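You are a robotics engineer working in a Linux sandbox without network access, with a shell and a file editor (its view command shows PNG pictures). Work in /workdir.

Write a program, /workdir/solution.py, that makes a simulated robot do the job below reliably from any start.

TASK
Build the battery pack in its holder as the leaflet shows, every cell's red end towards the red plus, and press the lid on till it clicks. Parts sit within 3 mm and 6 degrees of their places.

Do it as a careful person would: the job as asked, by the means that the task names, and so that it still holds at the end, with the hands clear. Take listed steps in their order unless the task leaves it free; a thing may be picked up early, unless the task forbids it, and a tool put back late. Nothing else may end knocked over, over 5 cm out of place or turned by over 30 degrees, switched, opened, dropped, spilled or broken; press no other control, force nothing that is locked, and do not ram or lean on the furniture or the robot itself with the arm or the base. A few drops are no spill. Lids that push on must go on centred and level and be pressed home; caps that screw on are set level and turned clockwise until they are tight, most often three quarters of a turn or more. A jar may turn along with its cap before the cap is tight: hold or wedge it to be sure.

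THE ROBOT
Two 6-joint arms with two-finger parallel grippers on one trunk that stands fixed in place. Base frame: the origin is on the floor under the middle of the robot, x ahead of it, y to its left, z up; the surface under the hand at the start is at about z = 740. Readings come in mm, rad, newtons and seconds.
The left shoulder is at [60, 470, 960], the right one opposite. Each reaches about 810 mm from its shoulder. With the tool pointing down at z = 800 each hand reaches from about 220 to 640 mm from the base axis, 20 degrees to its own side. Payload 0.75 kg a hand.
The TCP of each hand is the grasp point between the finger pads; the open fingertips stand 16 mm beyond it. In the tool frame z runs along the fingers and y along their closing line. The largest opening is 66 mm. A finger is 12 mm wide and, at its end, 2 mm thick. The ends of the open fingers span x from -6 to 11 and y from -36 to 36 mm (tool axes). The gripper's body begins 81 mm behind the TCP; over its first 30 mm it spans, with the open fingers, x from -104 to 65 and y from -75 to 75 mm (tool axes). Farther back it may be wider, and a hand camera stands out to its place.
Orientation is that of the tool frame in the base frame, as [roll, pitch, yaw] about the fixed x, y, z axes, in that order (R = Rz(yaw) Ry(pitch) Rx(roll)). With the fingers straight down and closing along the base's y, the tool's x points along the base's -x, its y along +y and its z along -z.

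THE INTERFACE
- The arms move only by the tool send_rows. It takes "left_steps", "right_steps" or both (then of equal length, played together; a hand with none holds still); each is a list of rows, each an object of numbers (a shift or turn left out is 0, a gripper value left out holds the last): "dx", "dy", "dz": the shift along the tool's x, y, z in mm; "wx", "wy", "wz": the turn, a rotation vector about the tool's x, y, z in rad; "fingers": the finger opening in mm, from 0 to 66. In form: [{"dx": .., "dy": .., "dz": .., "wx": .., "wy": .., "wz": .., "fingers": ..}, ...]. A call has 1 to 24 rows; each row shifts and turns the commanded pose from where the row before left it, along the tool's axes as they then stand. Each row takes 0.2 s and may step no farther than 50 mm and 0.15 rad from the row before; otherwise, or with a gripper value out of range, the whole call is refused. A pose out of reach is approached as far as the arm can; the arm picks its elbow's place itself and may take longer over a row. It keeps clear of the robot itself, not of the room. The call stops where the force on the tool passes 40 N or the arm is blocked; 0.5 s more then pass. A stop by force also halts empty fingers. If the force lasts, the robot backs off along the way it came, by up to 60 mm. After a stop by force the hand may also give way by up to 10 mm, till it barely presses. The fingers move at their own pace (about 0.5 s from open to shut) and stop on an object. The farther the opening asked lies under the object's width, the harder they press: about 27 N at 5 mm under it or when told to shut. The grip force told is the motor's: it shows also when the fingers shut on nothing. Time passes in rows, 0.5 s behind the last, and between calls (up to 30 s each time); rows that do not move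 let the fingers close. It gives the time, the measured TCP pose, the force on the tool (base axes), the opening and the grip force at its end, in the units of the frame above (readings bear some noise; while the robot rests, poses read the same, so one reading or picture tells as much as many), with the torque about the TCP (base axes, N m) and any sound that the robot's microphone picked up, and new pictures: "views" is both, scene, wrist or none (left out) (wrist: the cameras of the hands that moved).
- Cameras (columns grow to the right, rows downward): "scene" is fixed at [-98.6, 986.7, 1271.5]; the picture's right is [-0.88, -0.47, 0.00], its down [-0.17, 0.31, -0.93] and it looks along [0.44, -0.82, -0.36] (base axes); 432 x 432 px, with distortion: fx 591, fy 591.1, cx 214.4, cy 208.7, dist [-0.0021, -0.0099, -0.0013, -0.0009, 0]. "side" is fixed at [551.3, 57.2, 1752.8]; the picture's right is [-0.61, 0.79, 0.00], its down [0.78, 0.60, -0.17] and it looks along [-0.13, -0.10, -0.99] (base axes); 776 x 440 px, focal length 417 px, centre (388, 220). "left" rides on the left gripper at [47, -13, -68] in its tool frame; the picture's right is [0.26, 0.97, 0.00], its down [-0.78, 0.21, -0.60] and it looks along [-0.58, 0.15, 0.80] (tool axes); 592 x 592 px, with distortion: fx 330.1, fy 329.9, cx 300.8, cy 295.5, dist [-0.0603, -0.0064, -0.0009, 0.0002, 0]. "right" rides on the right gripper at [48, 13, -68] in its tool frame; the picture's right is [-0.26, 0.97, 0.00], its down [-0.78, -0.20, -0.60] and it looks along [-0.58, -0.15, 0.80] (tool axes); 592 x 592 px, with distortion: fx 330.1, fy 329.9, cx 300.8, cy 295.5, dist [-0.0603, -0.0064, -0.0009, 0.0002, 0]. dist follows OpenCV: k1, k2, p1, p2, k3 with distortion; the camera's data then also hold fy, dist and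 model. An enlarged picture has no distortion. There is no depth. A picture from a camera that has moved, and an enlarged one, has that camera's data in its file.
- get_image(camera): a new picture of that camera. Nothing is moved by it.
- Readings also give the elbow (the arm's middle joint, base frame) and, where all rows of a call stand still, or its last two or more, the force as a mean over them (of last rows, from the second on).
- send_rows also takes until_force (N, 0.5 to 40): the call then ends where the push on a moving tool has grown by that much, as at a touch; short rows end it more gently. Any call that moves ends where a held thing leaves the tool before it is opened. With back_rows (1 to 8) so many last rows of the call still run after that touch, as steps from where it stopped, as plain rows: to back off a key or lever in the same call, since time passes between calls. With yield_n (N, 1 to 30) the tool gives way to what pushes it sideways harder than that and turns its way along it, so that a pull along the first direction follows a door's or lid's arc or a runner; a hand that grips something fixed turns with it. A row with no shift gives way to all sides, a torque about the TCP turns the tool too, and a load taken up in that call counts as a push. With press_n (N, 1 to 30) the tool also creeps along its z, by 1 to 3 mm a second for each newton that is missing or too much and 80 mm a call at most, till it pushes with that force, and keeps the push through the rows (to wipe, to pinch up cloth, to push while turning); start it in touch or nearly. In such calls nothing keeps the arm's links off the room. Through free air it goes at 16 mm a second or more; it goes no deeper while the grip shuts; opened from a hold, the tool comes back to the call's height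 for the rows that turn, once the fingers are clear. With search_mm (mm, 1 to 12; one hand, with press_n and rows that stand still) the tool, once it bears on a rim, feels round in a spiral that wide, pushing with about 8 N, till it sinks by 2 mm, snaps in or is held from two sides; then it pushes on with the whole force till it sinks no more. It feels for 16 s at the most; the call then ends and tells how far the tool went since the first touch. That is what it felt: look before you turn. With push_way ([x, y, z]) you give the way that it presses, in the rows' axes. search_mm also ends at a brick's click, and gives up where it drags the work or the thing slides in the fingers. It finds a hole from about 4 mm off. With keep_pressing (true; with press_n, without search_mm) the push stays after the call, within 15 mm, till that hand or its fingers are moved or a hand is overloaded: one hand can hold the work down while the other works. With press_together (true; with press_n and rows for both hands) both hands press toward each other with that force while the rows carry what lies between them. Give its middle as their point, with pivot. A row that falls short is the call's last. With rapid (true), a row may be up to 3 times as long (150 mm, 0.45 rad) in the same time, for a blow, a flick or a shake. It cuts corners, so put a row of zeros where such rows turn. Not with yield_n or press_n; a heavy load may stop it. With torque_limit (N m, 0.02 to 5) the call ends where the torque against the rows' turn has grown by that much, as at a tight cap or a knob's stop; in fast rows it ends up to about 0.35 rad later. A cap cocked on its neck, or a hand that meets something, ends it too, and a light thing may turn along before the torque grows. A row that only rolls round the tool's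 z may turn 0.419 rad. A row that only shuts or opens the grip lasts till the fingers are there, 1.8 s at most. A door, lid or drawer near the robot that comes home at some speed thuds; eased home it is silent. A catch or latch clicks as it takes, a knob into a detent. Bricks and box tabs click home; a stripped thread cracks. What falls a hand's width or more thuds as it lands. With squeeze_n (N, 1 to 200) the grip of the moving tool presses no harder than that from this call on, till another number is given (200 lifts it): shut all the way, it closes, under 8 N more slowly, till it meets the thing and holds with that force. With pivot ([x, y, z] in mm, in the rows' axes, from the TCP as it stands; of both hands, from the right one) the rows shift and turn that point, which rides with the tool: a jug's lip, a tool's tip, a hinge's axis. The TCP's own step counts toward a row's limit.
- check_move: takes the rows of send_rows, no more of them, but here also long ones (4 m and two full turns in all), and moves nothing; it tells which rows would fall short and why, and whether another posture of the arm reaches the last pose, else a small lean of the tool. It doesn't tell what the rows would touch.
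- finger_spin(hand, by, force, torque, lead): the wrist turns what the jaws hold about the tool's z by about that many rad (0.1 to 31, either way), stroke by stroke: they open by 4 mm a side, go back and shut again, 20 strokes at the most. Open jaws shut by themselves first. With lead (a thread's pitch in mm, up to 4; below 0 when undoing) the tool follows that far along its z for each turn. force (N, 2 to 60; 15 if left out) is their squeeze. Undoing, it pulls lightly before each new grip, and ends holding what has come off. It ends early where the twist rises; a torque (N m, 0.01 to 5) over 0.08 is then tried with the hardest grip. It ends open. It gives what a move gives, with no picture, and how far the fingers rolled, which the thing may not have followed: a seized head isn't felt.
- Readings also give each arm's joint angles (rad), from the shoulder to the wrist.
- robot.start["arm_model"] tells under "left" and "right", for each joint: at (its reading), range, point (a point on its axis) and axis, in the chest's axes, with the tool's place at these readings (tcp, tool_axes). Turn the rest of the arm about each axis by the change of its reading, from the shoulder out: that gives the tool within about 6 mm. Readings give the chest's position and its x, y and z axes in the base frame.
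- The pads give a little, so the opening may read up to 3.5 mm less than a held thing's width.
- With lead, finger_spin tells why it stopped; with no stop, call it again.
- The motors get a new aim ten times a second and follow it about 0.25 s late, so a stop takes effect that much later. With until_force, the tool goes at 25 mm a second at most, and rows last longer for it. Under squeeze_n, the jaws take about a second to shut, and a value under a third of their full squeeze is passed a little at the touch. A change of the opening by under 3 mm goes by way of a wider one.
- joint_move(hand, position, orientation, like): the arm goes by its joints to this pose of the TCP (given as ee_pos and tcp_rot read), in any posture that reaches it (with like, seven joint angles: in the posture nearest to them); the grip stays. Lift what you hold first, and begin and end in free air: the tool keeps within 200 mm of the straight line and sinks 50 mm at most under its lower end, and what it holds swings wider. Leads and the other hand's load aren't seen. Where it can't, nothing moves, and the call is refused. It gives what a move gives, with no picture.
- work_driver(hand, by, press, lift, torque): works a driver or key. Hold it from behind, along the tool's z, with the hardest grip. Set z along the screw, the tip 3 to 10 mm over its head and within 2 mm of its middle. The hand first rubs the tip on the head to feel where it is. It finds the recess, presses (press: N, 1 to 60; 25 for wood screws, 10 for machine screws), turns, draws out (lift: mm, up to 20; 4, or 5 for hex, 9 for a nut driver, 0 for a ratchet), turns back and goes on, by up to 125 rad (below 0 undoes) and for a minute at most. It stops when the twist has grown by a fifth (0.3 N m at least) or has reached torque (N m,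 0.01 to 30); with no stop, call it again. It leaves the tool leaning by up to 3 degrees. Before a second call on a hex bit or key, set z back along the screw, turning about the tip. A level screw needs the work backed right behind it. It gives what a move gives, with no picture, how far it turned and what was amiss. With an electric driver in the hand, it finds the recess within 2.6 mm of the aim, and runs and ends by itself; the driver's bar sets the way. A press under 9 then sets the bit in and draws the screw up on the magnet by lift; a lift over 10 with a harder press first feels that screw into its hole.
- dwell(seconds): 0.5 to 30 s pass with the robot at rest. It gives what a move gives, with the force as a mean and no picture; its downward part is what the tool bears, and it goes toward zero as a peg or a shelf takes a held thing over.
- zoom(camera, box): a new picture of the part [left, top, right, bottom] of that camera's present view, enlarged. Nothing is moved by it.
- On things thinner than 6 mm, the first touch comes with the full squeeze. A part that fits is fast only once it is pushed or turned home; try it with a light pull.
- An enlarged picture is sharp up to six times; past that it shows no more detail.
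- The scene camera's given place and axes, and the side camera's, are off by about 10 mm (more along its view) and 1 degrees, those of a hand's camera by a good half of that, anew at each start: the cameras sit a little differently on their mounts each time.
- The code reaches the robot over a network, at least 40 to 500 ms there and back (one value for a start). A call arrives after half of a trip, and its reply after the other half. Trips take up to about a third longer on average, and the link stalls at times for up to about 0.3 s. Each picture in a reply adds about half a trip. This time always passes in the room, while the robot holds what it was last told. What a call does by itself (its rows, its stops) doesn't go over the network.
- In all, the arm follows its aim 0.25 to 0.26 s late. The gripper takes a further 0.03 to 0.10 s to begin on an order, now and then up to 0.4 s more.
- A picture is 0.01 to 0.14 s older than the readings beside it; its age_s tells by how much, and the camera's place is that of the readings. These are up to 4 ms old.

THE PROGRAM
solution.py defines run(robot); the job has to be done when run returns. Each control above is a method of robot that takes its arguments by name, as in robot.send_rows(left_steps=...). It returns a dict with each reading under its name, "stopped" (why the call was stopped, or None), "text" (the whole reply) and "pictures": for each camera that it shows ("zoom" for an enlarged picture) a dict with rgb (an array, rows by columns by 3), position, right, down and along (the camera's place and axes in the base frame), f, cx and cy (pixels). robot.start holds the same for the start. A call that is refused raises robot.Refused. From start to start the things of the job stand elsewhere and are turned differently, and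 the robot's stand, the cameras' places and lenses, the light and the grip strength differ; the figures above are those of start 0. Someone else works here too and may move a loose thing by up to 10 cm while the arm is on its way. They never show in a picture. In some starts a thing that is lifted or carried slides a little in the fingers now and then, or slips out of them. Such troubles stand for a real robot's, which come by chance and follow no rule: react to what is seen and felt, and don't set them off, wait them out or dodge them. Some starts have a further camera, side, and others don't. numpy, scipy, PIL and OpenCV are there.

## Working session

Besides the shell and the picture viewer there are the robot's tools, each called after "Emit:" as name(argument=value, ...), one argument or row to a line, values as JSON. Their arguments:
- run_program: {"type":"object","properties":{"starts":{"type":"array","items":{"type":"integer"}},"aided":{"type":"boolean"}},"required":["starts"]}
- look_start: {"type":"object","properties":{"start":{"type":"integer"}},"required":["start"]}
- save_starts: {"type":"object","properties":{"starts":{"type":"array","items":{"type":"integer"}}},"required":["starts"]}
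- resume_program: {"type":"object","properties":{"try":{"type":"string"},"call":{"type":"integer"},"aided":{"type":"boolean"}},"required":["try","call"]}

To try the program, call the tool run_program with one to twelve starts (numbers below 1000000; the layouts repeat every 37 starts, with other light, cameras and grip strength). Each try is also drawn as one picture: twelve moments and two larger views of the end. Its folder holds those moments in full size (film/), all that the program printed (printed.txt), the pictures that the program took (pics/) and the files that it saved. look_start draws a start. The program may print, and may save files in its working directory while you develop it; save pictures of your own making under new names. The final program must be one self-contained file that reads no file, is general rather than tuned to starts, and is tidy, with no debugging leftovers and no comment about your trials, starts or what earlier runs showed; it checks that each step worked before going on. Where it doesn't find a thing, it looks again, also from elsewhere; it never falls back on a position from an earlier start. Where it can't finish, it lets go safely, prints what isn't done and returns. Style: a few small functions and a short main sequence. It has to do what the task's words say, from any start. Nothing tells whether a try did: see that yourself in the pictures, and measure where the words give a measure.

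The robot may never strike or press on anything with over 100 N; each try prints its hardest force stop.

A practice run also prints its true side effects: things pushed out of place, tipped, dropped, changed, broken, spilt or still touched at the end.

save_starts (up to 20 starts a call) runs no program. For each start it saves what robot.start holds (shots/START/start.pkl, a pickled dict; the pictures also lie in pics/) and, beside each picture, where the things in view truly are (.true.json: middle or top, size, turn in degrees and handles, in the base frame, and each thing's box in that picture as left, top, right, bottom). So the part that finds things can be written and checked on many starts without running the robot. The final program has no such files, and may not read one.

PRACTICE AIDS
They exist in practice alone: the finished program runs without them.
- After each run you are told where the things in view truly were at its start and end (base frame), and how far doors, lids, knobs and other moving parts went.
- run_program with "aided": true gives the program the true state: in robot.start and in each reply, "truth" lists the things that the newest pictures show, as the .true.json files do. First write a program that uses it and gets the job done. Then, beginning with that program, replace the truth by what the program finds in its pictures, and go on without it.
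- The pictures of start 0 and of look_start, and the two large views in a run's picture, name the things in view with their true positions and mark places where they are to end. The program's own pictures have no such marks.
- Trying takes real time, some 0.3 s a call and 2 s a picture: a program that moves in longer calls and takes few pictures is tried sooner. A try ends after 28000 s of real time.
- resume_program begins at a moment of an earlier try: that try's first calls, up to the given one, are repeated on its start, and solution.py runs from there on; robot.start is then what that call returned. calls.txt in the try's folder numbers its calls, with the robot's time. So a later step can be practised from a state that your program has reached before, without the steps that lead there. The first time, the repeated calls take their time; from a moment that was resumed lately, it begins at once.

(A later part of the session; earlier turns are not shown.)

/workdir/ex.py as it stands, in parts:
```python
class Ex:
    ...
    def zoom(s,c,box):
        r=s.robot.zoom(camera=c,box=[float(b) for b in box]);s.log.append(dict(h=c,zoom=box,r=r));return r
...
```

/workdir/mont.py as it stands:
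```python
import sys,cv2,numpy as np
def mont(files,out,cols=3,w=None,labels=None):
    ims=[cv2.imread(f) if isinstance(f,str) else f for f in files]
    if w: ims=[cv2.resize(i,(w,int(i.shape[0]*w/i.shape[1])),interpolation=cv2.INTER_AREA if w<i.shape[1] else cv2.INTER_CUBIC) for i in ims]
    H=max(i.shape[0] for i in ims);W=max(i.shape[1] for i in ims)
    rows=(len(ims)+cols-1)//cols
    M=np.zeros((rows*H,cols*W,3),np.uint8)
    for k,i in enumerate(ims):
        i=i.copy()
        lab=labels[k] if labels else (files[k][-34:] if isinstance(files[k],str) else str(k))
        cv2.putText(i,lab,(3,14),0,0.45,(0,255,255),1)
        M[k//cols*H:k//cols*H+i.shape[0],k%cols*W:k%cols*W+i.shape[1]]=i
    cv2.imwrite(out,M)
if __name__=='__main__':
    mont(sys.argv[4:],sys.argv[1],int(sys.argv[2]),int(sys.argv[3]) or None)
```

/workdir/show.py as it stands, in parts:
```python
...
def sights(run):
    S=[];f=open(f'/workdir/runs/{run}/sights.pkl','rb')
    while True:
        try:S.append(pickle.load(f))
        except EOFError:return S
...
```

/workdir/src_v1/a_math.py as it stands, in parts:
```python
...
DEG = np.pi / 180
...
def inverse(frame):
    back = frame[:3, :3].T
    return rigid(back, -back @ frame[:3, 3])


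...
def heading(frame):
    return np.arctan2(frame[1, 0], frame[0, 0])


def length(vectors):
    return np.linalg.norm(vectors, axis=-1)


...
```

```bash
cd /workdir; cat src/f_world.py src/g_look.py src/h_plan.py src/i_hands.py
```

```text
# ---------------------------------------------------------------- the table

class World:
    """The things of the job, the two arms, and the room that is left between them."""

    def __init__(self, robot):
        self.errors = Filter()
        kinds = ["holder", "shell", "lid", "board", "connector", "cutout"] + 4 * ["plate"] + 9 * ["cell"]
        self.things = [Thing(self.errors, kind) for kind in kinds]
        self.holder, self.shell, self.lid = self.things[:3]
        self.holder.put(None, pose(500, 0, TABLE, -90 * DEG), spread_of(100, 100, .3, .03, .03, 20))
        for thing in self.things[1:]:
            thing.local = self.holder.local
        self.arms = [Arm(self, robot, name) for name in SIDES]
        self.stands = []

    def known(self):
        return [thing for thing in self.things if thing.known]

    def use(self, arm):
        for other in self.arms:
            if other is not arm:
                other.park()
        return arm

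    def headroom(self, points):
        """Heights over the table, over the leaflet behind the holder or the boxes beyond the tray."""
        along, across, height = np.moveaxis(carry(inverse(self.holder.place()), points.reshape(-1, 3)), -1, 0)
        leaflet = np.minimum(1.6 * (across - 100), 5 * (along + 160)).clip(0, 280)
        boxes = (5 * (along - 390)).clip(0, 80)
        return (height - np.maximum(leaflet, boxes)).reshape(points.shape[:-1])

    def clearance(self, points, but):
        """How far points are from the table and from the known things, but for one."""
        gaps = self.headroom(points)
        for thing in self.known():
            if thing is not but:
                local = carry(inverse(thing.place()), points.reshape(-1, 3)).reshape(points.shape)
                near = ((local > thing.shape.low - 40) & (local < thing.shape.high + 12)).all(-1)
                for faces in thing.shape.faces if near.any() else []:
                    gaps[near] = np.minimum(gaps[near], (local[near] @ faces[:, :3].T + faces[:, 3]).max(1))
        return gaps

    def vacant(self, place, margin):
        """Whether a thing may lie here: on the table, and not inside another."""
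        middle = place[:3, 3]
        on_table = carry(inverse(self.holder.place()), middle)[1] > -250 and self.headroom(middle) > -25
        return on_table and min(thing.distance(middle) for thing in self.known()) > margin


def strain(joints):
    """A cost that grows near the joints' limits and is endless past them."""
    spare = np.minimum(joints - LOWEST, HIGHEST - joints)
    return np.where(spare.min(-1) > 0, ((1 - spare / .5).clip(0) ** 2 @ (2, 2, 3, 1, 2, 1)), np.inf)

# ---------------------------------------------------------------- looking

REST = {"shell": 0, "lid": 0, "board": 15, "plate": 15, "cell": 15, "connector": 9, "cutout": 8.5}
SURE = {"holder": .45, "shell": .45, "lid": .6, "plate": .8, "board": .6, "cell": .55, "connector": .7, "cutout": .8}
ANYWHERE = spread_of(30, 30, 0, 0, 0, 20)


class View:
    """What a hand's camera shows while its arm stands still."""

    def __init__(self, arm):
        data = arm.robot.get_image(camera=arm.name)["pictures"][arm.name]
        arm.stands_at(read_camera(data) @ inverse(arm.mount))
        self.arm, self.world, self.camera, self.picture = arm, arm.world, arm.camera, Picture(data)
        log_view(self)  # dev

    def seen(self, place):
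        return inverse(self.camera.place()) @ place

    def covers(self, thing):
        others = [other for other in self.world.known() + [self.arm.tool] if other is not thing]
        return [(other.shape, self.seen(other.place()), 1.0) for other in others]

    def match(self, thing, slack=0.0):
        spread = self.world.errors.doubt(self.camera, thing) + slack
        return Sighting(self.picture, thing.shape, self.seen(thing.place()), spread, self.covers(thing))

    def track(self, thing, least, slack=None):
        """Refines the place of a thing, which may have shifted by a slack; tells if it is there."""
        best = self.match(thing)
        if slack is not None:
            shifted = self.match(thing, slack)
            if shifted.support > max(least, best.support + .05):
                log("shifted", best.support, shifted.support)  # dev
                thing.loosen(slack)
                best = shifted
        log_sight(self, thing, best, best.support > least)  # dev
        if best.support > least:
            self.world.errors.learn(self.camera, thing, best)
        return best.support > least

    def candidates(self, thing, centre, reach, count, upright):
        """Sightings of things of one kind near a point, the best first."""
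        shape, covers, found = thing.shape, self.covers(thing), []
        motion = self.camera.motion()
        for hit in patches(self.picture, self.camera.place(), shape.patch, centre, reach, covers, count):
            tries = []
            nearest = np.pi * (np.cos(heading(hit) - heading(thing.place())) < 0)
            for turn in (0, np.pi) if shape.marks else (nearest,):
                place = self.seen(hit @ pose(yaw=turn))
                ray = inverse(place)[:3, 3] / length(place[:3, 3])
                unseen = block_diag(np.outer(ray, ray), 1, 1, 0) @ adjoint(inverse(hit @ pose(yaw=turn))) @ motion
                spread = unseen @ self.world.errors.spread @ unseen.T + upright
                spread += spread_of(3 + shape.patch[0] / 25, 2 + shape.patch[0] / 50, 0, 0, 0, 2 + 130 / shape.patch[0])
                sighting = Sighting(self.picture, shape, place, spread, covers)
                sighting.way = right_way_round(self.picture, shape, sighting.place) if shape.marks else 1
                tries.append(sighting)
            found.append(max(tries, key=lambda sighting: sighting.support + .3 * sighting.way))
        return sorted(found, key=lambda sighting: -sighting.support)

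    def find(self, kind, centre, reach=270):
        """Gives a place to each unknown thing of a kind that this picture shows."""
        wanted = [thing for thing in self.world.things if thing.kind == kind and not thing.known]
        upright = spread_of(0, 0, .7, .5, .5, 0)
        middle = np.r_[centre[:2], TABLE + REST[kind]]
        for sighting in self.candidates(wanted[0], middle, reach, len(wanted) + 2, upright) if wanted else []:
            place = self.camera.place() @ sighting.place
            plain = sighting.support > SURE[kind] and sighting.way > .3
            plain = plain and self.world.vacant(place, 15 if kind == "plate" else 5)
            log_sight(self, wanted[0] if wanted else kind, sighting, plain)  # dev
            if wanted and plain:
                thing = wanted.pop(0)
                thing.put(None, pose(*place[:2, 3], middle[2], heading(place)), ANYWHERE + upright)
                self.world.errors.learn(self.camera, thing, sighting)
                thing.known = True


VIEW_TURNS = np.array([spin(2, yaw * DEG) @ spin(0, roll * DEG) @ spin(1, pitch * DEG) @ DOWN[:3, :3]
                       for yaw in range(0, 360, 20) for roll in (-30, -15, 0, 15, 30)
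                       for pitch in (-30, -15, 0, 15, 30, 45)])


def viewpoints(arm, point, distance):
    """Tool poses that have a point above the fingers in the picture, with a cost for each."""
    ray = arm.mount[:3, :3] @ (0, -.37, .93)
    tools = rigid(VIEW_TURNS, point - VIEW_TURNS @ (arm.mount[:3, 3] + distance * ray))
    cost = strain(arm.solve(tools)) + 8 * (1 + (VIEW_TURNS @ ray)[:, 2])
    cost[arm.world.headroom(carry(tools, arm.points())).min(1) < 50] = np.inf
    return tools, cost


def look_at(world, point, distance, arms):
    """Takes the arm that has the easiest view of a point there."""
    choices = []
    for arm in arms:
        tools, cost = viewpoints(arm, point, distance)
        cost += .3 * length(arm.solve(tools) - arm.joints.read) + .5 * arm.parked
        choices.append((cost.min(), arm, tools[cost.argmin()]))
    cost, arm, tool = min(choices, key=lambda choice: choice[0])
    if cost == np.inf:
        return None
    world.use(arm).travel(tool)
    return View(arm)


def meet_fingers(arm):
    """Finds where the camera sits on the hand, from the fingers' outlines at two openings."""
    pictures = []
    for opening in (42, 66):
        arm.fingers(opening)
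        pictures.append((View(arm).picture, arm.tool.shape))
    spread = adjoint(arm.mount) @ spread_of(2, 2, 3, .4, .4, .4) @ adjoint(arm.mount).T
    fits = []
    for shift in itertools.product(range(-9, 10, 6), range(-9, 10, 6), range(-14, 15, 7)):
        first = Sighting(*pictures[1], inverse(arm.mount @ pose(*shift)), spread, [])
        fits.append((first, Sighting(*pictures[0], first.place, spread / 50, [])))
    best = max(fits, key=lambda pair: pair[0].support + pair[1].support)
    log("fingers", [g.support for g in best], between(arm.mount, inverse(best[0].place)) / [1, 1, 1, DEG, DEG, DEG])  # dev
    if best[0].support + best[1].support < 1.4:
        return False
    for sighting in best:
        arm.world.errors.learn(arm.camera, arm.tool, sighting)
    return True


def meet_holder(world, arm):
    """Finds fingers and holder with an arm whose errors are not known yet."""
    holder, fingers_known = world.holder, False
    for shift in ((0, 0), (0, 80), (0, -80), (60, 0), (-60, 0)):
        centre = holder.place()[:3, 3] + (*shift, 0)
        view = look_at(world, centre, 330, [arm])
        fingers_known = fingers_known or view and meet_fingers(arm)
        if view and fingers_known:
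            for sighting in view.candidates(holder, centre, 200, 2, spread_of(0, 0, .3, .1, .1, 0))[:1]:
                log_sight(view, holder, sighting, sighting.support > SURE["holder"])  # dev
                if sighting.support > SURE["holder"] and sighting.way > 0:
                    world.errors.learn(arm.camera, holder, sighting)
                    holder.known = True
                    return
    raise Trouble("the holder was not found")


def calibrate(world, arm):
    """Learns an arm's errors from its fingers and from the holder, seen from many sides."""
    meet_holder(world, arm)
    visited, seen = [arm.joints.read], 0
    for distance in (300, 260, 230, 280, 220, 250, 300, 300):
        tools, cost = viewpoints(arm, world.holder.place()[:3, 3], distance)
        apart = length((arm.solve(tools)[:, None] - visited) * (1, 1, 1, 1, 1.5, .5)).min(1)
        arm.travel(tools[(cost - 2.5 * apart.clip(None, .6 * len(visited))).argmin()])
        seen += View(arm).track(world.holder, .4)
        visited.append(arm.joints.read)
        if seen == 6:
            return
    if seen < 4:
        raise Trouble("the arms could not be calibrated")


SPOTS = ((-140, 0), (-30, 250), (-190, 250), (170, 240), (90, 40), (110, 380), (-110, 370), (260, 290),
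         (-20, -270), (-130, -270), (60, -270), (-170, 120), (60, 150), (-170, -130))


def survey(world, kinds, spots=()):
    """Looks at these spots, and then all over the table, till the things of these kinds are known."""
    usual = [world.holder.place()[:3, 3] + (*spot, 0) for spot in SPOTS]
    for spot, distance in [(spot, 260) for spot in spots] + [(spot, far) for far in (320, 250) for spot in usual]:
        missing = [kind for kind in kinds if any(thing.kind == kind and not thing.known for thing in world.things)]
        if not missing:
            return
        view = look_at(world, spot, distance, world.arms)
        for kind in missing if view else []:
            if world.shell.known or kind == "shell":
                view.find(kind, spot)

# ---------------------------------------------------------------- planning

class Grips:
    """The ways to hold a kind of part, as tool poses in its axes with a cost for each.

    The fingers close across a width about the line y = middle and reach down
    to a height, up to a shift along the part. The hand may lean by the pitch of
    a grip, and may roll about a pivot height: the part then turns with the pads.
    """

    def __init__(self, kind, width, low, shift, roll, pivot, middle=0.0):
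        self.width, self.middle, poses, costs = width, middle, [], []
        for face, pitch, share in itertools.product((0, np.pi), np.arange(-35, 43, 7) * DEG, np.linspace(-1, 1, 5)):
            tool = pose(share * shift, 0, low + 5.1 * abs(np.sin(pitch)), pitch=pitch) @ DOWN @ pose(*-TIP)
            end = carry(inverse(tool), SHAPES[kind].high * (-1, 0, 1))
            unseen = end[0] > 47 + .05 * (end[2] + 68) or end[0] < 14
            poses.append(pose(y=middle, yaw=face) @ tool)
            costs.append((pitch / DEG - 10) ** 2 / 800 + share ** 2 + unseen)
        self.poses, self.costs = np.array(poses), np.array(costs)
        self.rolls = []
        for share in (0, -.5, .5, -1, 1):
            rise = width / 2 * abs(np.sin(share * roll * DEG)) * (kind != "cell")
            turn = pose(0, middle, pivot + rise, roll=share * roll * DEG) @ pose(0, -middle, -pivot)
            self.rolls.append((turn, 3 * share ** 2))


GRIPS = {"shell": Grips("shell", 24.5, 4.5, 20, 8, 8, -LANE / 2), "lid": Grips("lid", 13.8, 19, 50, 12, 22),
         "plate": Grips("plate", 2, 2.3, 18, 6, -5), "board": Grips("board", 3, 1.3, 42, 8, -5),
         "connector": Grips("connector", 18, 2.3, 6, 16, -6), "cutout": Grips("cutout", 10, 2.3, 2, 16, -6),
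         "cell": Grips("cell", 18.2, -5, 16, 16, 0)}
RELAY = 5.0


def endings(kind):
    """The poses about its seat in which a part may be let go, with a cost for each."""
    rolls = GRIPS[kind].rolls[:1] if kind in ("shell", "lid") else GRIPS[kind].rolls
    turns = (0, np.pi) if kind in ("connector", "cutout") else (0,)
    drops = (5.5, 7.5, 9.5) if kind == "cell" else (0,)
    return [(pose(z=drop, yaw=turn) @ roll, cost + .4 * (drop - drops[0]))
            for roll, cost in rolls for turn in turns for drop in drops]


def ease(arm, thing, place, options, grips, spread):
    """For each grip, the least cost of holding a part at a place, and the option that has it."""
    shifts, costs = (np.array(column) for column in zip(*options))
    tools = (place @ shifts)[:, None] @ grips
    costs = costs[:, None] + strain(arm.solve(tools)) + .2 * strain(arm.solve(raised(tools, 35)))
    reached = costs < np.inf
    gaps = arm.world.clearance(carry(tools[reached], hand_points(GRIPS[thing.kind].width + spread)), thing)
    gaps = np.minimum(gaps[:, :44].min(1), (gaps[:, 44:].min(1) - 4) / 6)
    costs[reached] += np.where(gaps > -3, 3 * (1 - gaps).clip(0) ** 2, np.inf)
    return costs.min(0), shifts[costs.argmin(0)]


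def stopovers(world, thing):
    """Poses in front of the holder where a part can be put down, with a cost for each."""
    places, costs = [], []
    for back, y in itertools.product((125, 150, 175), range(-75, 76, 25)):
        spot = np.array([world.holder.place()[0, 3] - back, y, TABLE - thing.shape.low[2]])
        gaps = [other.distance(spot) for other in world.known() if other is not thing]
        gaps += [length((stand - spot)[:2]) - 45 for stand in world.stands]
        room = min(gaps) - thing.shape.high[0]
        for yaw in range(0, 360, 20):
            places.append(pose(*spot, yaw * DEG))
            costs.append(max(0, (30 - room) / 10) ** 2)
    return np.array(places), np.array(costs)


def plan(world, thing, seat, relay):
    """The best (cost, arm, grip, stopover) to bring a part to its seat; no stopover if it goes straight."""
    grips, ways = GRIPS[thing.kind], []
    stops, crowding = stopovers(world, thing)
    takes, onward = {}, np.inf
    for arm in world.arms:
        taking, rolls = ease(arm, thing, thing.place(), grips.rolls, grips.poses, 8)
        setting = ease(arm, thing, seat, endings(thing.kind), grips.poses, 3)[0]
        resting = strain(arm.solve(stops[:, None] @ grips.poses)) + grips.costs
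        takes[arm] = taking + resting, rolls @ grips.poses
        onward = np.minimum(onward, (resting + setting).min(1))
        direct = taking + setting + grips.costs
        ways.append((direct.min(), arm, takes[arm][1][direct.argmin()], None))
    for arm, (taking, tools) in takes.items():
        total = taking + (onward + crowding + relay)[:, None]
        stop, grip = np.unravel_index(total.argmin(), total.shape)
        ways.append((total.min(), arm, tools[grip], stops[stop]))
    return min(ways, key=lambda way: way[0])

# ---------------------------------------------------------------- taking and putting

MOVED = spread_of(6, 4, 2, .5, .5, 4)
JOLTED = spread_of(1.5, 1.5, 1, 3, 3, 2)
SLID = spread_of(3, .3, 3, 1, 6, 1)
DEPTH = {"shell": 6.1, "plate": 10, "board": 8, "connector": 10, "cutout": 8, "cell": 18, "lid": 5.5}


def take(arm, thing, grip):
    """Looks at a part from close by, grips it and lifts it; tells whether it was there."""
    world, width = arm.world, GRIPS[thing.kind].width
    world.use(arm).travel(raised(thing.place() @ grip, 35))
    arm.fingers(66)
    thing.loosen(spread_of(.7, .7, .5, .1, .1, .5))
    if not View(arm).track(thing, .75 * SURE[thing.kind], MOVED):
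        thing.known = False
        return False
    arm.fingers(width + 10)
    goal = thing.place() @ grip
    arm.glide(raised(goal, 10))
    arm.square(arm.tool, goal, DEG)
    arm.sink(arm.tool, goal[:3, 3], .8)
    if thing.parent is None and thing.place()[2, 3] > TABLE + 12:
        world.stands.append(thing.place()[:3, 3])
    arm.grasp(thing)
    arm.lift(14, free=False)
    arm.lift(20)
    return watch(arm)


def watch(arm):
    """Checks that the part is still in the hand, and refines where it and the pack are."""
    world, view = arm.world, View(arm)
    world.shell.loosen(spread_of(.2, .2, 0, 0, 0, .05))
    for thing in world.known():
        if thing.seated or thing is world.holder:
            view.track(thing, .35)
    arm.held.loosen(SLID / 200)
    return view.track(arm.held, .4, SLID)


def lower(arm, goal, depth):
    """Lines the held part up just over its opening and lets it down; tells whether it went in."""
    thing = arm.held
    arm.glide(raised(goal(), depth + 7) @ inverse(thing.local))
    if not watch(arm):
        return False
    above = raised(goal(), depth + 1.5)
    arm.square(thing, above, .4 / thing.shape.high[0])
    arm.sink(thing, above[:3, 3], .45)
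    log("above", between(above, thing.place()) / [1, 1, 1, DEG, DEG, DEG])  # dev
    over = arm.sink(thing, goal()[:3, 3], np.inf)
    log("down", over, between(goal(), thing.place()) / [1, 1, 1, DEG, DEG, DEG])  # dev
    return over < max(depth - 3, 1.5)


def put(arm, base, local, options, depth):
    """Brings the held part to a pose on a base, lets it go and sees where it has come to rest."""
    thing = arm.held
    cost, shift = ease(arm, thing, base.place() @ local, options, inverse(thing.local)[None], 3)
    ending = local @ shift[0]
    depth -= shift[0, 2, 3] * (thing.kind == "cell")
    log("put", thing.kind, cost, fmt(shift[0]))  # dev
    arm.travel(raised(base.place() @ ending, depth + 22) @ inverse(thing.local))
    if not watch(arm):
        raise Trouble("the part was lost")
    for _ in range(5):
        if lower(arm, lambda: base.place() @ ending, depth):
            break
        arm.lift(14, free=False)
    arm.release()
    rest = local @ pose(yaw=np.pi * (shift[0, 0, 0] < 0))
    thing.put(base, rest, JOLTED / 4)
    arm.lift(14, free=False)
    arm.lift(20)
    arm.fingers(66)
    view = View(arm)
    view.track(arm.world.holder, .35)
    if thing is not arm.world.shell:
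        view.track(arm.world.shell, .35)
    thing.known = view.track(thing, .4, JOLTED)
    miss = between(rest, thing.local)
    log("rest", thing.kind, thing.known, miss / [1, 1, 1, DEG, DEG, DEG])  # dev
    return thing.known and length(miss[:3]) < 2.5 and length(miss[4:]) < 5 * DEG


def install(world, kind, base, local):
    """Brings a part of a kind to its seat, by way of the table where one grip does not do."""
    relay = RELAY
    for _ in range(8):
        survey(world, [kind], [thing.place()[:3, 3] for thing in world.things if thing.kind == kind and not thing.known])
        loose = [thing for thing in world.known() if thing.kind == kind and not thing.seated]
        loose = [thing for thing in loose if thing.parent] or loose
        ways = [(*plan(world, thing, base.place() @ local, relay), thing) for thing in loose]
        cost, arm, grip, stopover, thing = min(ways, key=lambda way: way[0], default=5 * [np.inf])
        if cost == np.inf:
            break
        log("PLAN", kind, cost, arm.name, "at", fmt(thing.place()), "grip", fmt(grip @ DOWN), "stop", stopover is not None and fmt(stopover))  # dev
        if not take(arm, thing, grip):
            if arm.held:
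                raise Trouble("not held")
            continue
        if stopover is not None:
            put(arm, world.holder, inverse(world.holder.place()) @ stopover, [(np.eye(4), 0)], 0)
            relay *= 3
        elif put(arm, base, local, endings(kind), DEPTH[kind]):
            thing.seated = True
            return
    raise Trouble(f"a {kind} could not be put in")


def seats(world):
    """(kind, base, pose on that base) in the order of the leaflet."""
    shell = world.shell
    yield "shell", world.holder, pose(z=BASE)
    for bay in (-1.5, -.5, .5, 1.5):
        yield "plate", shell, pose(bay * PITCH, -LANE / 2, 11.5, 90 * DEG)
    yield "board", shell, pose(-40.2, 33.45, 11.5)
    yield "connector", shell, pose(46.3, 33.4, 11.5)
    yield "cutout", shell, pose(88.45, 33.4, 11)
    for lane, bay in itertools.product((.5, -.5, -1.5), (-1, 0, 1)):
        yield "cell", shell, pose(bay * PITCH, lane * LANE, 11.6)
    yield "lid", shell, pose(z=7)
```

```bash
cd /workdir; cat plant.py tsim.py t2.py t3.py t4.py; cat show.py dev.py
```

```text
from dev import *
class Plant:
    Refused=Exception
    def __init__(s,seed,name,tool):
        s.rng=r=np.random.default_rng(seed); s.name=name; s.side=SIDES[name]; s.cmd=tool.copy(); s.q=joints_for(s.side,tool)
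        s.off=r.normal(size=6)*1e-3*(1,2,1.5,8,2,5); s.wide=r.uniform(.88,1.22,6); s.tau=np.array([25,65,7.5,60,13,100])*r.uniform(.7,1.4,6)
        s.phase=r.uniform(size=3); s.jit=np.eye(3); s.t=0; s.wait=r.uniform(.1,.6); s.aim=s.ik(s.cmd); s.trace=[]; s.calls=0
        s.start=dict(pictures={n:dict(position=np.zeros(3),right=[1,0,0],down=[0,1,0],along=[0,0,1]) for n in SIDES})
        for n in SIDES:
            s.start.update({k.replace(name,n):v for k,v in s.reply().items()})
    def ik(s,T): return joints_for(s.side,rigid(s.jit@T[:3,:3],np.round(T[:3,3]+s.phase)-s.phase))
    def step(s,aim,dur):
        q=s.q
        for _ in range(max(1,int(round(dur/.05)))):
            c=1e-3*np.array([-.5,-4+24*q[1],-1.3,0,1.6,0])+s.off; w=1e-3*np.array([3,13.5+12*q[1],8.3,2.7,5,4])*s.wide
            e=aim+c-q; k=e.clip(-w,w); q=q+k*.05/s.tau+(e-k)*(1-np.exp(-.05/.11))
        s.q=q
    def reply(s):
        T=chain(s.side,s.q)[0]; Tq=chain(s.side,np.round(s.q/.0015)*.0015)[0]; n=s.name
        return {n+'_ee_pos':(T[:3,3]+s.rng.normal(size=3)*.07).round(1),n+'_tcp_rot':Rotation.from_matrix(Tq[:3,:3]).as_euler('xyz').round(3),n+'_opening':20.,'stopped':None,'t':s.t,'text':''}
    def idle(s,t): s.step(s.aim,t); s.t+=t
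    def send_rows(s,**k):
        s.idle(s.wait); s.calls+=1; s.step(s.aim,.1)
        for row in k[s.name+'_steps']:
            tw=np.array([row.get(a,0) for a in ROW],float); tw=np.r_[tw[:3].round(1),tw[3:].round(4)]
            if abs(tw[3:]).max()>0: s.jit=Rotation.from_rotvec(s.rng.uniform(-.0055,.0055,3)).as_matrix()
            s.cmd=s.cmd@nudge(tw); new=s.ik(s.cmd)
            for a in ((s.aim+new)/2,new): s.step(a,.1); s.trace.append(s.q)
            s.aim=new; s.t+=.2
        for _ in range(4): s.step(s.aim,.1); s.trace.append(s.q)
        s.t+=.5
        return s.reply()
def cases(n):
    r=np.random.default_rng(1)
    for i in range(n):
        name=('left','right')[i%2]; side=SIDES[name]
        while True:
            G=pose(r.uniform(420,590),-side*r.uniform(-60,200),775,r.choice([0,np.pi/2*side]),-r.uniform(5,42)*DEG)@DOWN
            if strain(joints_for(side,G))<4 and strain(joints_for(side,raised(G,50)))<9: break
        yield i,name,G
from plant import *
def trial(i,name,G,go):
    P=Plant(i,name,pose(400,-300*SIDES[name],900)@DOWN); w=World(P); w.holder.local=pose(700,0,740,-90*DEG); arm=w.arms[name=='right']
    part=Frame(w.errors,arm.tool,pose(0,0,22)@inverse(G@pose(0,0,22))@pose(*(G@pose(0,0,22))[:3,3]))
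    goal=G@part.local   # pose at which the part just touches the rim
    arm.travel(raised(G,22)); P.idle(1.5)
    n=P.calls; P.trace=[]
    go(arm,part,goal,P)
    T=np.array([chain(P.side,q)[0]@part.local for q in P.trace]); M=np.array([between(goal,t) for t in T]); z=M[:,2]
    k=np.argmax(z<-.3) if (z<-.3).any() else -1
    return np.r_[length(M[k,:2]),length(M[z<-.3,:2]).max(initial=0),M[k,5]/DEG,length(M[k,3:5])/DEG,P.calls-n,z[-1]]
def evaluate(go,n=60,tag=''):
    R=np.array([trial(*c,go) for c in cases(n)])
    print(tag,'entry p50/90/max',np.quantile(R[:,0],[.5,.9,1]),'inside',np.quantile(R[:,1],[.5,.9,1]),'yaw',np.quantile(abs(R[:,2]),[.5,.9,1]),'tilt',np.quantile(R[:,3],[.5,.9]),'calls %.1f'%R[:,4].mean(),'z',np.quantile(R[:,5],[0,.5,1]))
    return R
if __name__=='__main__':
    def go(arm,part,goal,P):
        arm.glide(raised(goal,7)@inverse(part.local)); P.idle(1.5)
        above=raised(goal,1.5); arm.square(part,above,.4/55); arm.sink(part,above[:3,3],.45); arm.sink(part,raised(goal,-9)[:3,3],np.inf)
    evaluate(go)
from tsim import *
def mk(h0=10,step=3,hov=1.8,tol=.6,extra=3,plunge=3,ytol=.4/55):
    def go(arm,part,goal,P):
        arm.glide(raised(goal,h0)@inverse(part.local)); P.idle(1.5)
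        arm.square(part,raised(goal,h0),ytol)
        k=0
        while True:
            m=between(goal,part.place())
            if m[2]<hov+1.2:
                if length(m[:2])<tol or k==extra: break
                k+=1
            arm.shift(part,raised(goal,max(hov,m[2]-step)))
        arm.shift(part,raised(goal,-plunge))
    return go
if __name__=='__main__':
    evaluate(mk(),tag='base')
    evaluate(mk(extra=0),tag='extra0')
    evaluate(mk(h0=14),tag='h14')
    evaluate(mk(h0=7,step=5),tag='h7')
import os; os.environ['OMP_NUM_THREADS']=os.environ['OPENBLAS_NUM_THREADS']='1'
from t2 import *
from multiprocessing import Pool
base=dict(TUNE)
V=[{},dict(pen=.07),dict(wt=50),dict(wt=50,pen=.07),dict(wt=50,g3=.6),dict(wt=80),dict(wt=50,wy=80),dict(wt=50,wz=.25),dict(wt=50,g1=.8),dict(wt=50,g2=.9)]
def f(v):
    TUNE.update(base); TUNE.update(v); evaluate(mk(h0=11),120,tag=str(v).ljust(16))
Pool(2).map(f,V,1)
from t2 import *
import dev
R=evaluate(mk(h0=11),120)
C=list(cases(120))
I=lambda v:(1e3*v).round().astype(int)
def lm(arm,start,goal,tag,way,moving,free,miss=''):
    P=arm.robot; q=P.q; c=1e-3*np.array([-.5,-4+24*q[1],-1.3,0,1.6,0])+P.off
    print(tag,'step',I(goal-start),'miss',I(arm.joints.read-goal),'pull est',I(arm.aim*SAG-arm.joints.read),'true',I(P.aim+c-q),miss)
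dev.log_move=lm
for i in np.argsort(-R[:,0])[:3]: print(i,R[i]); trial(*C[i],mk(h0=11))
# show.py run n[:kind] ... -> overlays
import sys,pickle,glob,json,cv2,numpy as np
from mont import mont
def sights(run):
    S=[];f=open(f'/workdir/runs/{run}/sights.pkl','rb')
    while True:
        try:S.append(pickle.load(f))
        except EOFError:return S
def picfile(run,n,arm=None): return f'/workdir/runs/{run}/v{n}.png'
def overlay(run,S,n,kinds=None,s=2,gain=1.3,pad=30,lines=True,allof=False):
    G=[g for g in S if g['n']==n];im=cv2.imread(picfile(run,n))
    im=cv2.resize(np.clip(im*float(gain),0,255).astype('u1'),None,fx=s,fy=s,interpolation=cv2.INTER_CUBIC);B=[]
    for g in G:
        if kinds and g['kind'] not in kinds: continue
        if not kinds and not g['ok'] and not allof: continue
        for x,y,a,b,w in np.array(g['lines'],float):
            p,q=[((np.array([x+e*a,y+e*b])+.5)*s-.5)*8 for e in(-.3,.3)];B.append(p/8)
            if lines: cv2.line(im,tuple(int(v) for v in p),tuple(int(v) for v in q),(0,255,0) if w>.5 else (0,255,255) if w>.2 else (0,0,255),1,cv2.LINE_AA,3)
    if kinds and B:
        lo=np.maximum(np.min(B,0)-pad*s,0).astype(int);hi=(np.max(B,0)+pad*s).astype(int);im=im[lo[1]:hi[1],lo[0]:hi[0]]
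    return im
if __name__=='__main__':
    A=[];Lb=[];run=None;opt=dict(s=1.,gain=1.3,pad=30,cols=3,w=0,lines=1)
    for a in sys.argv[1:]:
        if '=' in a: k,v=a.split('=');opt[k]=float(v);continue
        if 'start' in a: run=a;S=sights(run);continue
        n,*k=a.split(':');A.append(overlay(run,S,int(n),k,opt['s'],opt['gain'],opt['pad'],opt['lines'],True));Lb.append(run+' '+a)
    mont(A,'/workdir/tmp/m.png',min(len(A),int(opt['cols'])),int(opt['w']) or None,Lb)
import glob,pickle,sys,time
log=log_move=log_view=log_sight=lambda *a:None
for f in sorted(glob.glob('/workdir/src/*.py')): exec(compile(open(f).read(),f,'exec'))
from mont import mont
np.set_printoptions(precision=2,suppress=True,linewidth=170)
def draw(pic,S,s=2,gain=1.3,crop=True,pad=25):
    im=cv2.resize(np.clip(pic.rgb[...,::-1]*gain,0,255).astype('u1'),None,fx=s,fy=s,interpolation=cv2.INTER_CUBIC);B=[]
    for g in S:
        if g is None or not hasattr(g,'strokes'): continue
        k=g.strokes;sh=k.slopes@g.twist;t,d=k.pull(sh,.8)
        for m,sp,n,h,w in zip(k.middle,k.span,k.inward,sh,d):
            a,b=[(((m+n*h+e*sp)+.5)*s-.5)*8 for e in(-.3,.3)];B.append(a/8)
            cv2.line(im,tuple(int(x) for x in a),tuple(int(x) for x in b),(0,255,0) if w>.5 else (0,255,255) if w>.2 else (0,0,255),1,cv2.LINE_AA,3)
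    if crop and B:
        lo=np.maximum(np.min(B,0)-pad*s,0).astype(int);hi=(np.max(B,0)+pad*s).astype(int);im=im[lo[1]:hi[1],lo[0]:hi[0]]
    return im
```

View /workdir/start0/pics/000_side.png

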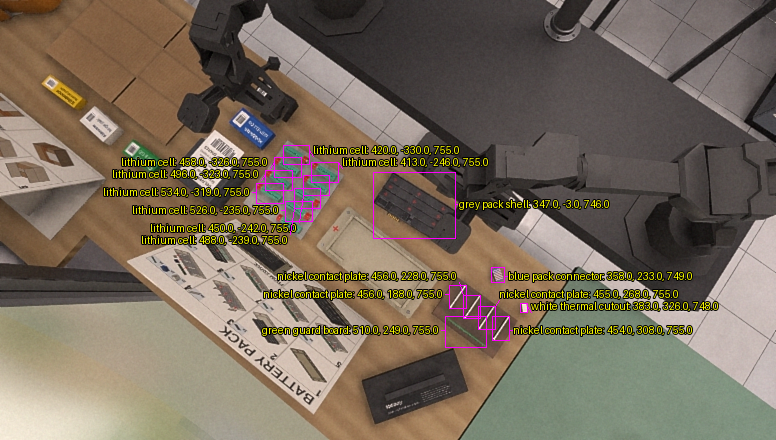

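```bash
cd /workdir; ls runs; ls tmp | head -80; ls runs/018_start0 | head -30; tail -40 runs/018_start0/log.txt | cut -c1-200
```

```text
002_start1
004_start1
005_start1
006_start30
007_start0
008_start10
008_start19
008_start21
009_start10
010_start10
011_start21
012_start0
012_start18
012_start33
012_start6
013_start11
013_start18
013_start33
013_start6
014_start0
014_start33
015_start0
016_start0
017_start0
018_start0
018_start11
018_start33
018_start6
019_start0
019_start4
a1.py
a2.py
a3.py
fit1.py
m.png
m2.png
mock
calls.txt
ck105.pkl
ck144.pkl
ck182.pkl
ck216.pkl
ck284.pkl
ck320.pkl
ck397.pkl
ck494.pkl
ck73.pkl
film
film.png
log.txt
moves.pkl
pics
printed.txt
sights.pkl
solution.py
v10.pkl
v10.png
v105.pkl
v105.png
v111.pkl
v111.png
v120.pkl
v120.png
v122.pkl
v122.png
v124.pkl
v124.png
[482]  S r t831 miss 0 1 -1 2 4 -4 | lag 3 -15 9 0 -2 1 | F [-19. -12.   5.] step -1 3 -5 0 3 -2 [-0.9  -0.08 -0.84]
[483]  S r t832 miss 1 0 3 0 -1 0 | lag 3 -16 12 0 -4 1 | F [-17. -12.   6.] step -1 2 -3 0 1 0 [-0.79 -0.09 -0.4 ]
[484]  S r t834 miss 1 1 -3 -1 5 1 | lag 4 -14 9 -1 0 2 | F [-20. -14.   7.] step -1 2 -4 0 2 0 [-0.56  0.03 -0.34]
[485]  S r t835 miss 0 0 1 0 -1 0 | lag 4 -15 11 -1 -1 3 | F [-19. -14.   7.] step 0 1 -2 0 0 0 [-0.56  0.03 -0.2 ]
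[486]  S r t836 miss 0 0 0 1 2 -1 | lag 4 -15 11 0 1 2 | F [-18. -13.   7.] step 0 1 -2 0 1 0 [-0.49  0.04 -0.01]
[487]  S r t837 miss 0 -1 1 0 0 0 | lag 5 -15 12 0 0 2 | F [-20. -14.   8.] step 0 1 -2 0 0 0 [-0.39  0.04  0.  ]
[487] above [-0.05 -2.32 -6.72 -0.85 -0.33  0.04]
[488]  S r t838 miss 0 -5 3 1 1 -2 | lag 5 -21 15 1 3 0 | F [-19. -12.  10.] step 0 6 -4 0 0 -1 [-0.3   0.05  2.3 ]
[489]  S r t839 miss 0 -4 1 3 0 -4 | lag 5 -24 16 3 5 -3 | F [-28. -19.  14.] step 0 5 -3 0 0 -1 [-0.    0.26  2.03]
[489] down 2.03 [-0.26  0.55  1.95 -0.84 -0.22  0.25]
[491]  F r t842 miss -1 5 0 8 0 -12 | lag 2 34 8 9 -14 -10 | F [ 4.  4. -8.] step 0 -26 0 -7 27 9 
[492]  F r t844 miss 1 1 -5 3 4 -5 | lag 3 30 10 4 -10 -3 | F [ 3.  2. -8.] step 0 -35 -5 -10 40 13 
[494] view right tool (543.2 -97.9 810.4 | 163.2 -18.8 96.1) open 65.9
[494]   see holder 0.71/113 way 9.0 (511.1 -5.0 740.0 | 0.0 -0.0 -89.9) [-0.34 -0.14 -0.07 -0.    0.02 -0.04]
[494]   see shell 0.75/220 way 9.0 (511.6 -4.5 748.8 | -0.1 -0.1 -89.9) [-0.34  0.77 -0.19  0.05 -0.03  0.  ]
[494] shifted 0.68 0.84
[494]   see cutout 0.84/14 way 9.0 (545.3 -92.6 761.7 | 1.0 -1.5 -89.4) [-0.45  0.59  1.66  1.16 -1.37  0.51]
[494] rest cutout True [-0.43  0.58  1.61  1.2  -1.49  0.51]
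[494] CHECKPOINT cutout real 1163 cpu 54
[494] left offset [  9.  -1.   2. -52. -24.  25.] sd [0.7 1.1 1.4 0.7 0.6 2.3] mount [-0.85 -5.44 -6.41  0.58 -0.09 -0.02] sd [0.18 0.13 0.17 0.04 0.08 0.08]
[494] right offset [ -8.  -3.  -5.  40. -21.  -1.] sd [0.6 1.3 1.8 0.8 0.7 2.2] mount [-3.12  2.41  1.74 -0.17 -0.33 -0.21] sd [0.15 0.14 0.15 0.05 0.08 0.07]
[494] holder True False (511.3 -5.3 740.1 | 0.0 -0.1 -89.8) 
[494] shell True True (511.1 -4.7 749.0 | -0.1 -0.1 -89.9) (0.0 0.0 0.0 | 0.0 0.0 0.0)
[494] lid True False (679.0 234.9 740.3 | 0.5 -0.3 146.2) 
[494] board True True (544.6 35.2 760.6 | -0.2 0.3 -89.9) (-39.8 33.6 11.8 | -0.1 0.4 0.0)
[494] connector True True (544.1 -50.9 761.0 | 0.1 -0.2 -90.0) (46.3 32.9 12.0 | 0.3 -0.1 -0.1)
[494] cutout True True (545.3 -92.6 761.7 | 1.1 -1.6 -89.4) (88.0 34.0 12.6 | 1.2 -1.5 0.5)
[494] plate True True (499.9 97.9 760.1 | 0.1 0.1 0.1) (-102.6 -11.0 11.3 | 0.2 0.0 90.0)
[494] plate True True (499.3 29.5 760.5 | -1.1 -0.1 0.6) (-34.2 -11.8 11.5 | -1.0 -0.2 90.5)
[494] plate True True (499.6 -39.3 760.5 | 0.6 0.1 0.7) (34.6 -11.6 11.4 | 0.7 -0.0 90.6)
[494] plate True True (501.0 -108.5 760.8 | -0.2 0.2 0.1) (103.8 -10.3 11.6 | -0.1 0.0 90.0)
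[494] cell True False (465.5 -322.2 755.1 | 0.0 0.0 -84.5) 
[494] cell True False (503.4 -318.6 755.1 | -0.0 0.0 -84.4) 
[494] cell True False (541.7 -314.9 755.1 | 0.0 0.0 -84.2) 
[494] cell True False (457.4 -238.1 755.1 | 0.0 0.1 -84.4) 
[494] cell True False (495.3 -234.0 755.1 | 0.0 0.0 95.5) 
[494] cell True False (571.9 -227.0 755.1 | 0.0 0.0 -84.4) 
[494] cell True False (533.5 -230.2 755.1 | -0.0 0.0 95.6) 
[494] cell True False (427.3 -325.4 755.1 | 0.0 0.0 95.5) 
[494] cell True False (419.4 -241.9 755.1 | -0.0 0.1 -84.5) 
```

```bash
cd /workdir; ls runs/018_start0/film runs/018_start0/v*.png | tr '\n' ' ' | sed 's#runs/018_start0/##g'; python - <<'E'
import cv2
a=cv2.imread('runs/018_start0/v494.png'); print(a.shape)
cv2.imwrite('tmp/m.png',cv2.resize((a*1.3).clip(0,255).astype('u1'),None,fx=1.7,fy=1.7,interpolation=cv2.INTER_CUBIC))
E
```

```text
v10.png v105.png v111.png v120.png v122.png v124.png v14.png v144.png v147.png v159.png v16.png v161.png v163.png v182.png v185.png v19.png v195.png v197.png v199.png v216.png v22.png v220.png v230.png v233.png v235.png v246.png v25.png v252.png v261.png v265.png v267.png v28.png v284.png v289.png v298.png v3.png v30.png v300.png v302.png v32.png v320.png v323.png v334.png v336.png v338.png v34.png v353.png v368.png v374.png v38.png v382.png v384.png v386.png v397.png v402.png v410.png v413.png v415.png v42.png v423.png v431.png v439.png v447.png v45.png v458.png v464.png v475.png v477.png v479.png v49.png v494.png v5.png v52.png v54.png v57.png v59.png v61.png v63.png v65.png v67.png v69.png v7.png v73.png v76.png v84.png v86.png v88.png  film: 00_0s.png 01_31s.png 02_77s.png 03_105s.png 04_146s.png 05_195s.png 06_275s.png 07_339s.png 08_425s.png 09_527s.png 10_725s.png 11_846s.png (592, 592, 3)
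```

View /workdir/tmp/m.png

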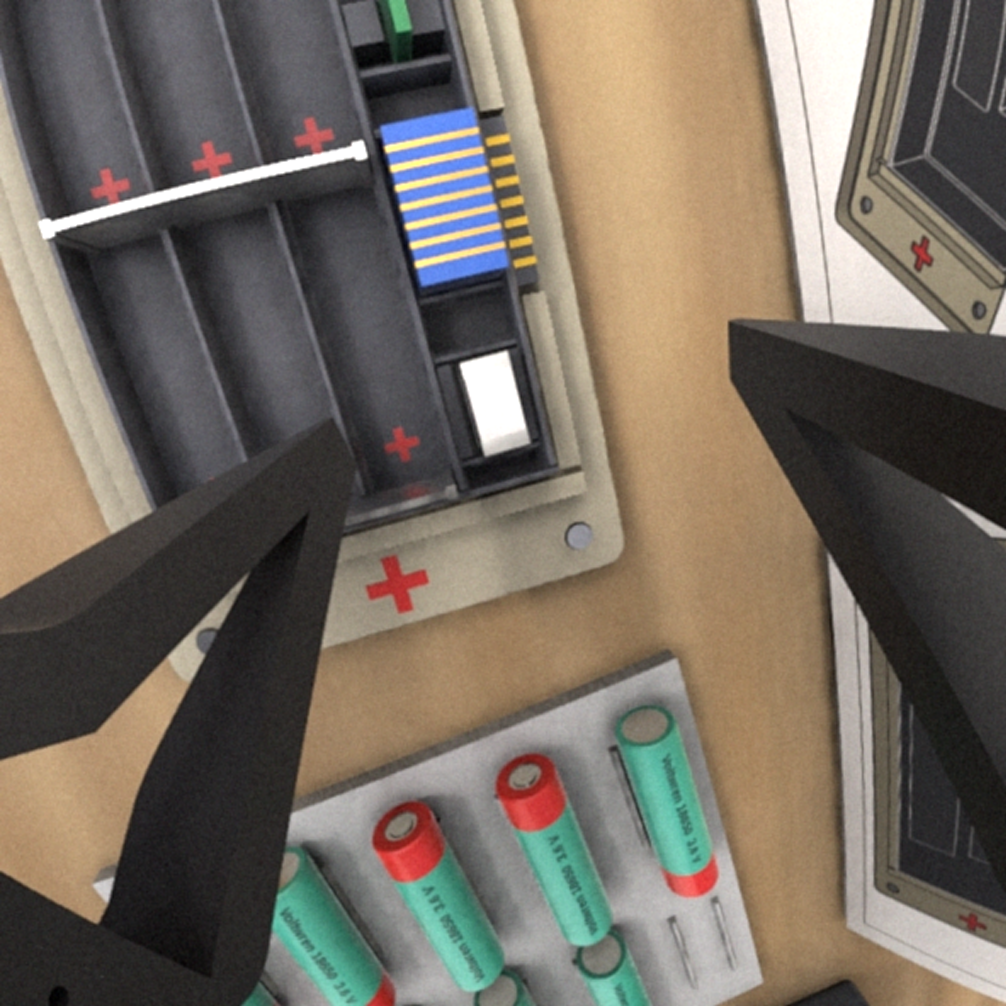

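```bash
cd /workdir; for r in runs/002_start1 runs/004_start1 runs/005_start1 runs/006_start30 runs/007_start0; do echo $r; ls $r/pics | grep png | tr '\n' ' ' | cut -c1-900; echo; done; ls pics | head; ls old
```

```text
runs/002_start1
000_left.png 000_right.png 000_scene.png 000_side.png 

runs/004_start1
000_left.png 000_right.png 000_scene.png 000_side.png 001_zoom.png 002_zoom.png 003_left.png 004_zoom.png 005_zoom.png 

runs/005_start1
000_left.png 000_right.png 000_scene.png 000_side.png 001_zoom.png 002_zoom.png 003_zoom.png 004_zoom.png 005_zoom.png 006_left.png 007_left.png 008_left.png 

runs/006_start30
000_left.png 000_right.png 000_scene.png 000_side.png 002_left.png 003_zoom.png 004_zoom.png 005_zoom.png 006_left.png 008_zoom.png 009_zoom.png 010_left.png 011_zoom.png 012_zoom.png 013_left.png 015_zoom.png 016_zoom.png 017_zoom.png 018_left.png 019_zoom.png 020_zoom.png 021_left.png 

runs/007_start0
000_left.png 000_right.png 000_scene.png 000_side.png 073_scene.png 074_zoom.png 076_zoom.png 079_zoom.png 

cal1.pkl
cal2.py
cal3.py
cal4.py
fr.py
fr2.py
head.txt
survey.py
```

```bash
cd /workdir; python - <<'E'
import cv2,glob
from mont import mont
F=sorted(glob.glob('runs/005_start1/pics/*zoom.png'))+sorted(glob.glob('runs/004_start1/pics/*zoom.png'))
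A=[cv2.imread(f) for f in F]; print([a.shape for a in A])
mont(A,'tmp/m.png',5,300,[f[5:] for f in F])
E
```

```text
[(440, 776, 3), (440, 776, 3), (440, 776, 3), (440, 776, 3), (440, 776, 3), (440, 776, 3), (440, 776, 3), (592, 592, 3), (592, 592, 3)]
```

View /workdir/tmp/m.png

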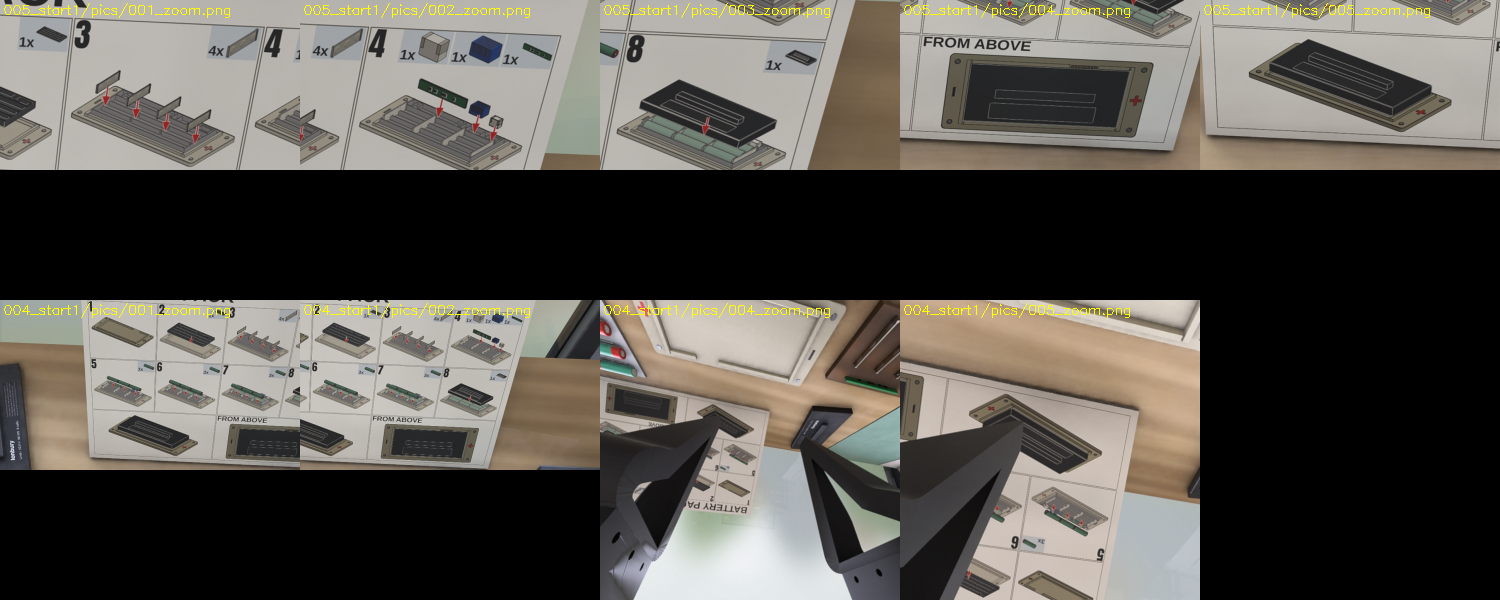

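```bash
cd /workdir; python - <<'E'
import cv2,numpy as np
A=[cv2.imread(f'runs/005_start1/pics/00{i}_zoom.png') for i in (1,2)]
A=[cv2.resize((a[70:420,130:680]*1.35).clip(0,255).astype('u1'),None,fx=1.6,fy=1.6,interpolation=cv2.INTER_CUBIC) for a in A]
cv2.imwrite('tmp/m.png',np.hstack(A))
E
```

```text
(no output)
```

View /workdir/tmp/m.png

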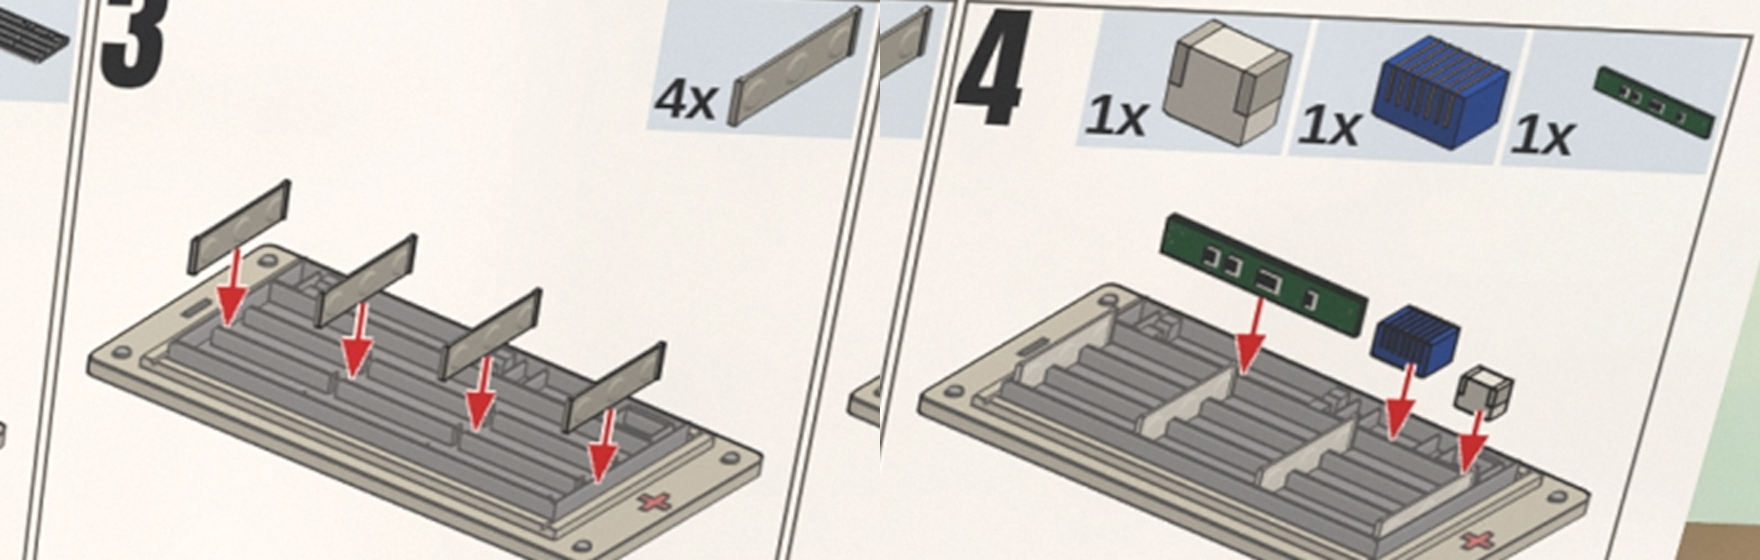

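```bash
cd /workdir; python - <<'E'
import cv2,numpy as np,pickle
from show import sights
from mont import mont
from dev import *
A=[];L=[]
for run in ('018_start0',):
    S=sights(run)
    for g in S:
        if g['kind'] in('board','connector','cutout') and g['ok'] and len(g['lines']):
            eye=inverse(g['place'])[:3,3]
            if length(eye)>200 and g['kind']!='board': continue
            if abs(eye[1])/length(eye)<.2: continue
            l=np.array(g['lines'],float)[:,:2]; lo=np.maximum(l.min(0)-25,0).astype(int); hi=(l.max(0)+25).astype(int)
            im=cv2.imread(f'runs/{run}/v{g["n"]}.png')[lo[1]:hi[1],lo[0]:hi[0]]
            s=280/max(im.shape[:2]); A.append(cv2.resize((im*1.4).clip(0,255).astype('u1'),None,fx=s,fy=s,interpolation=cv2.INTER_CUBIC)); L.append(f"{g['n']} {g['kind'][:3]} y{eye[1]:.0f} h{heading(g['camera']@g['place'])/DEG:.0f}")
print(len(A)); mont(A[:24],'tmp/m.png',6,280,L[:24])
E
```

```text
1
```

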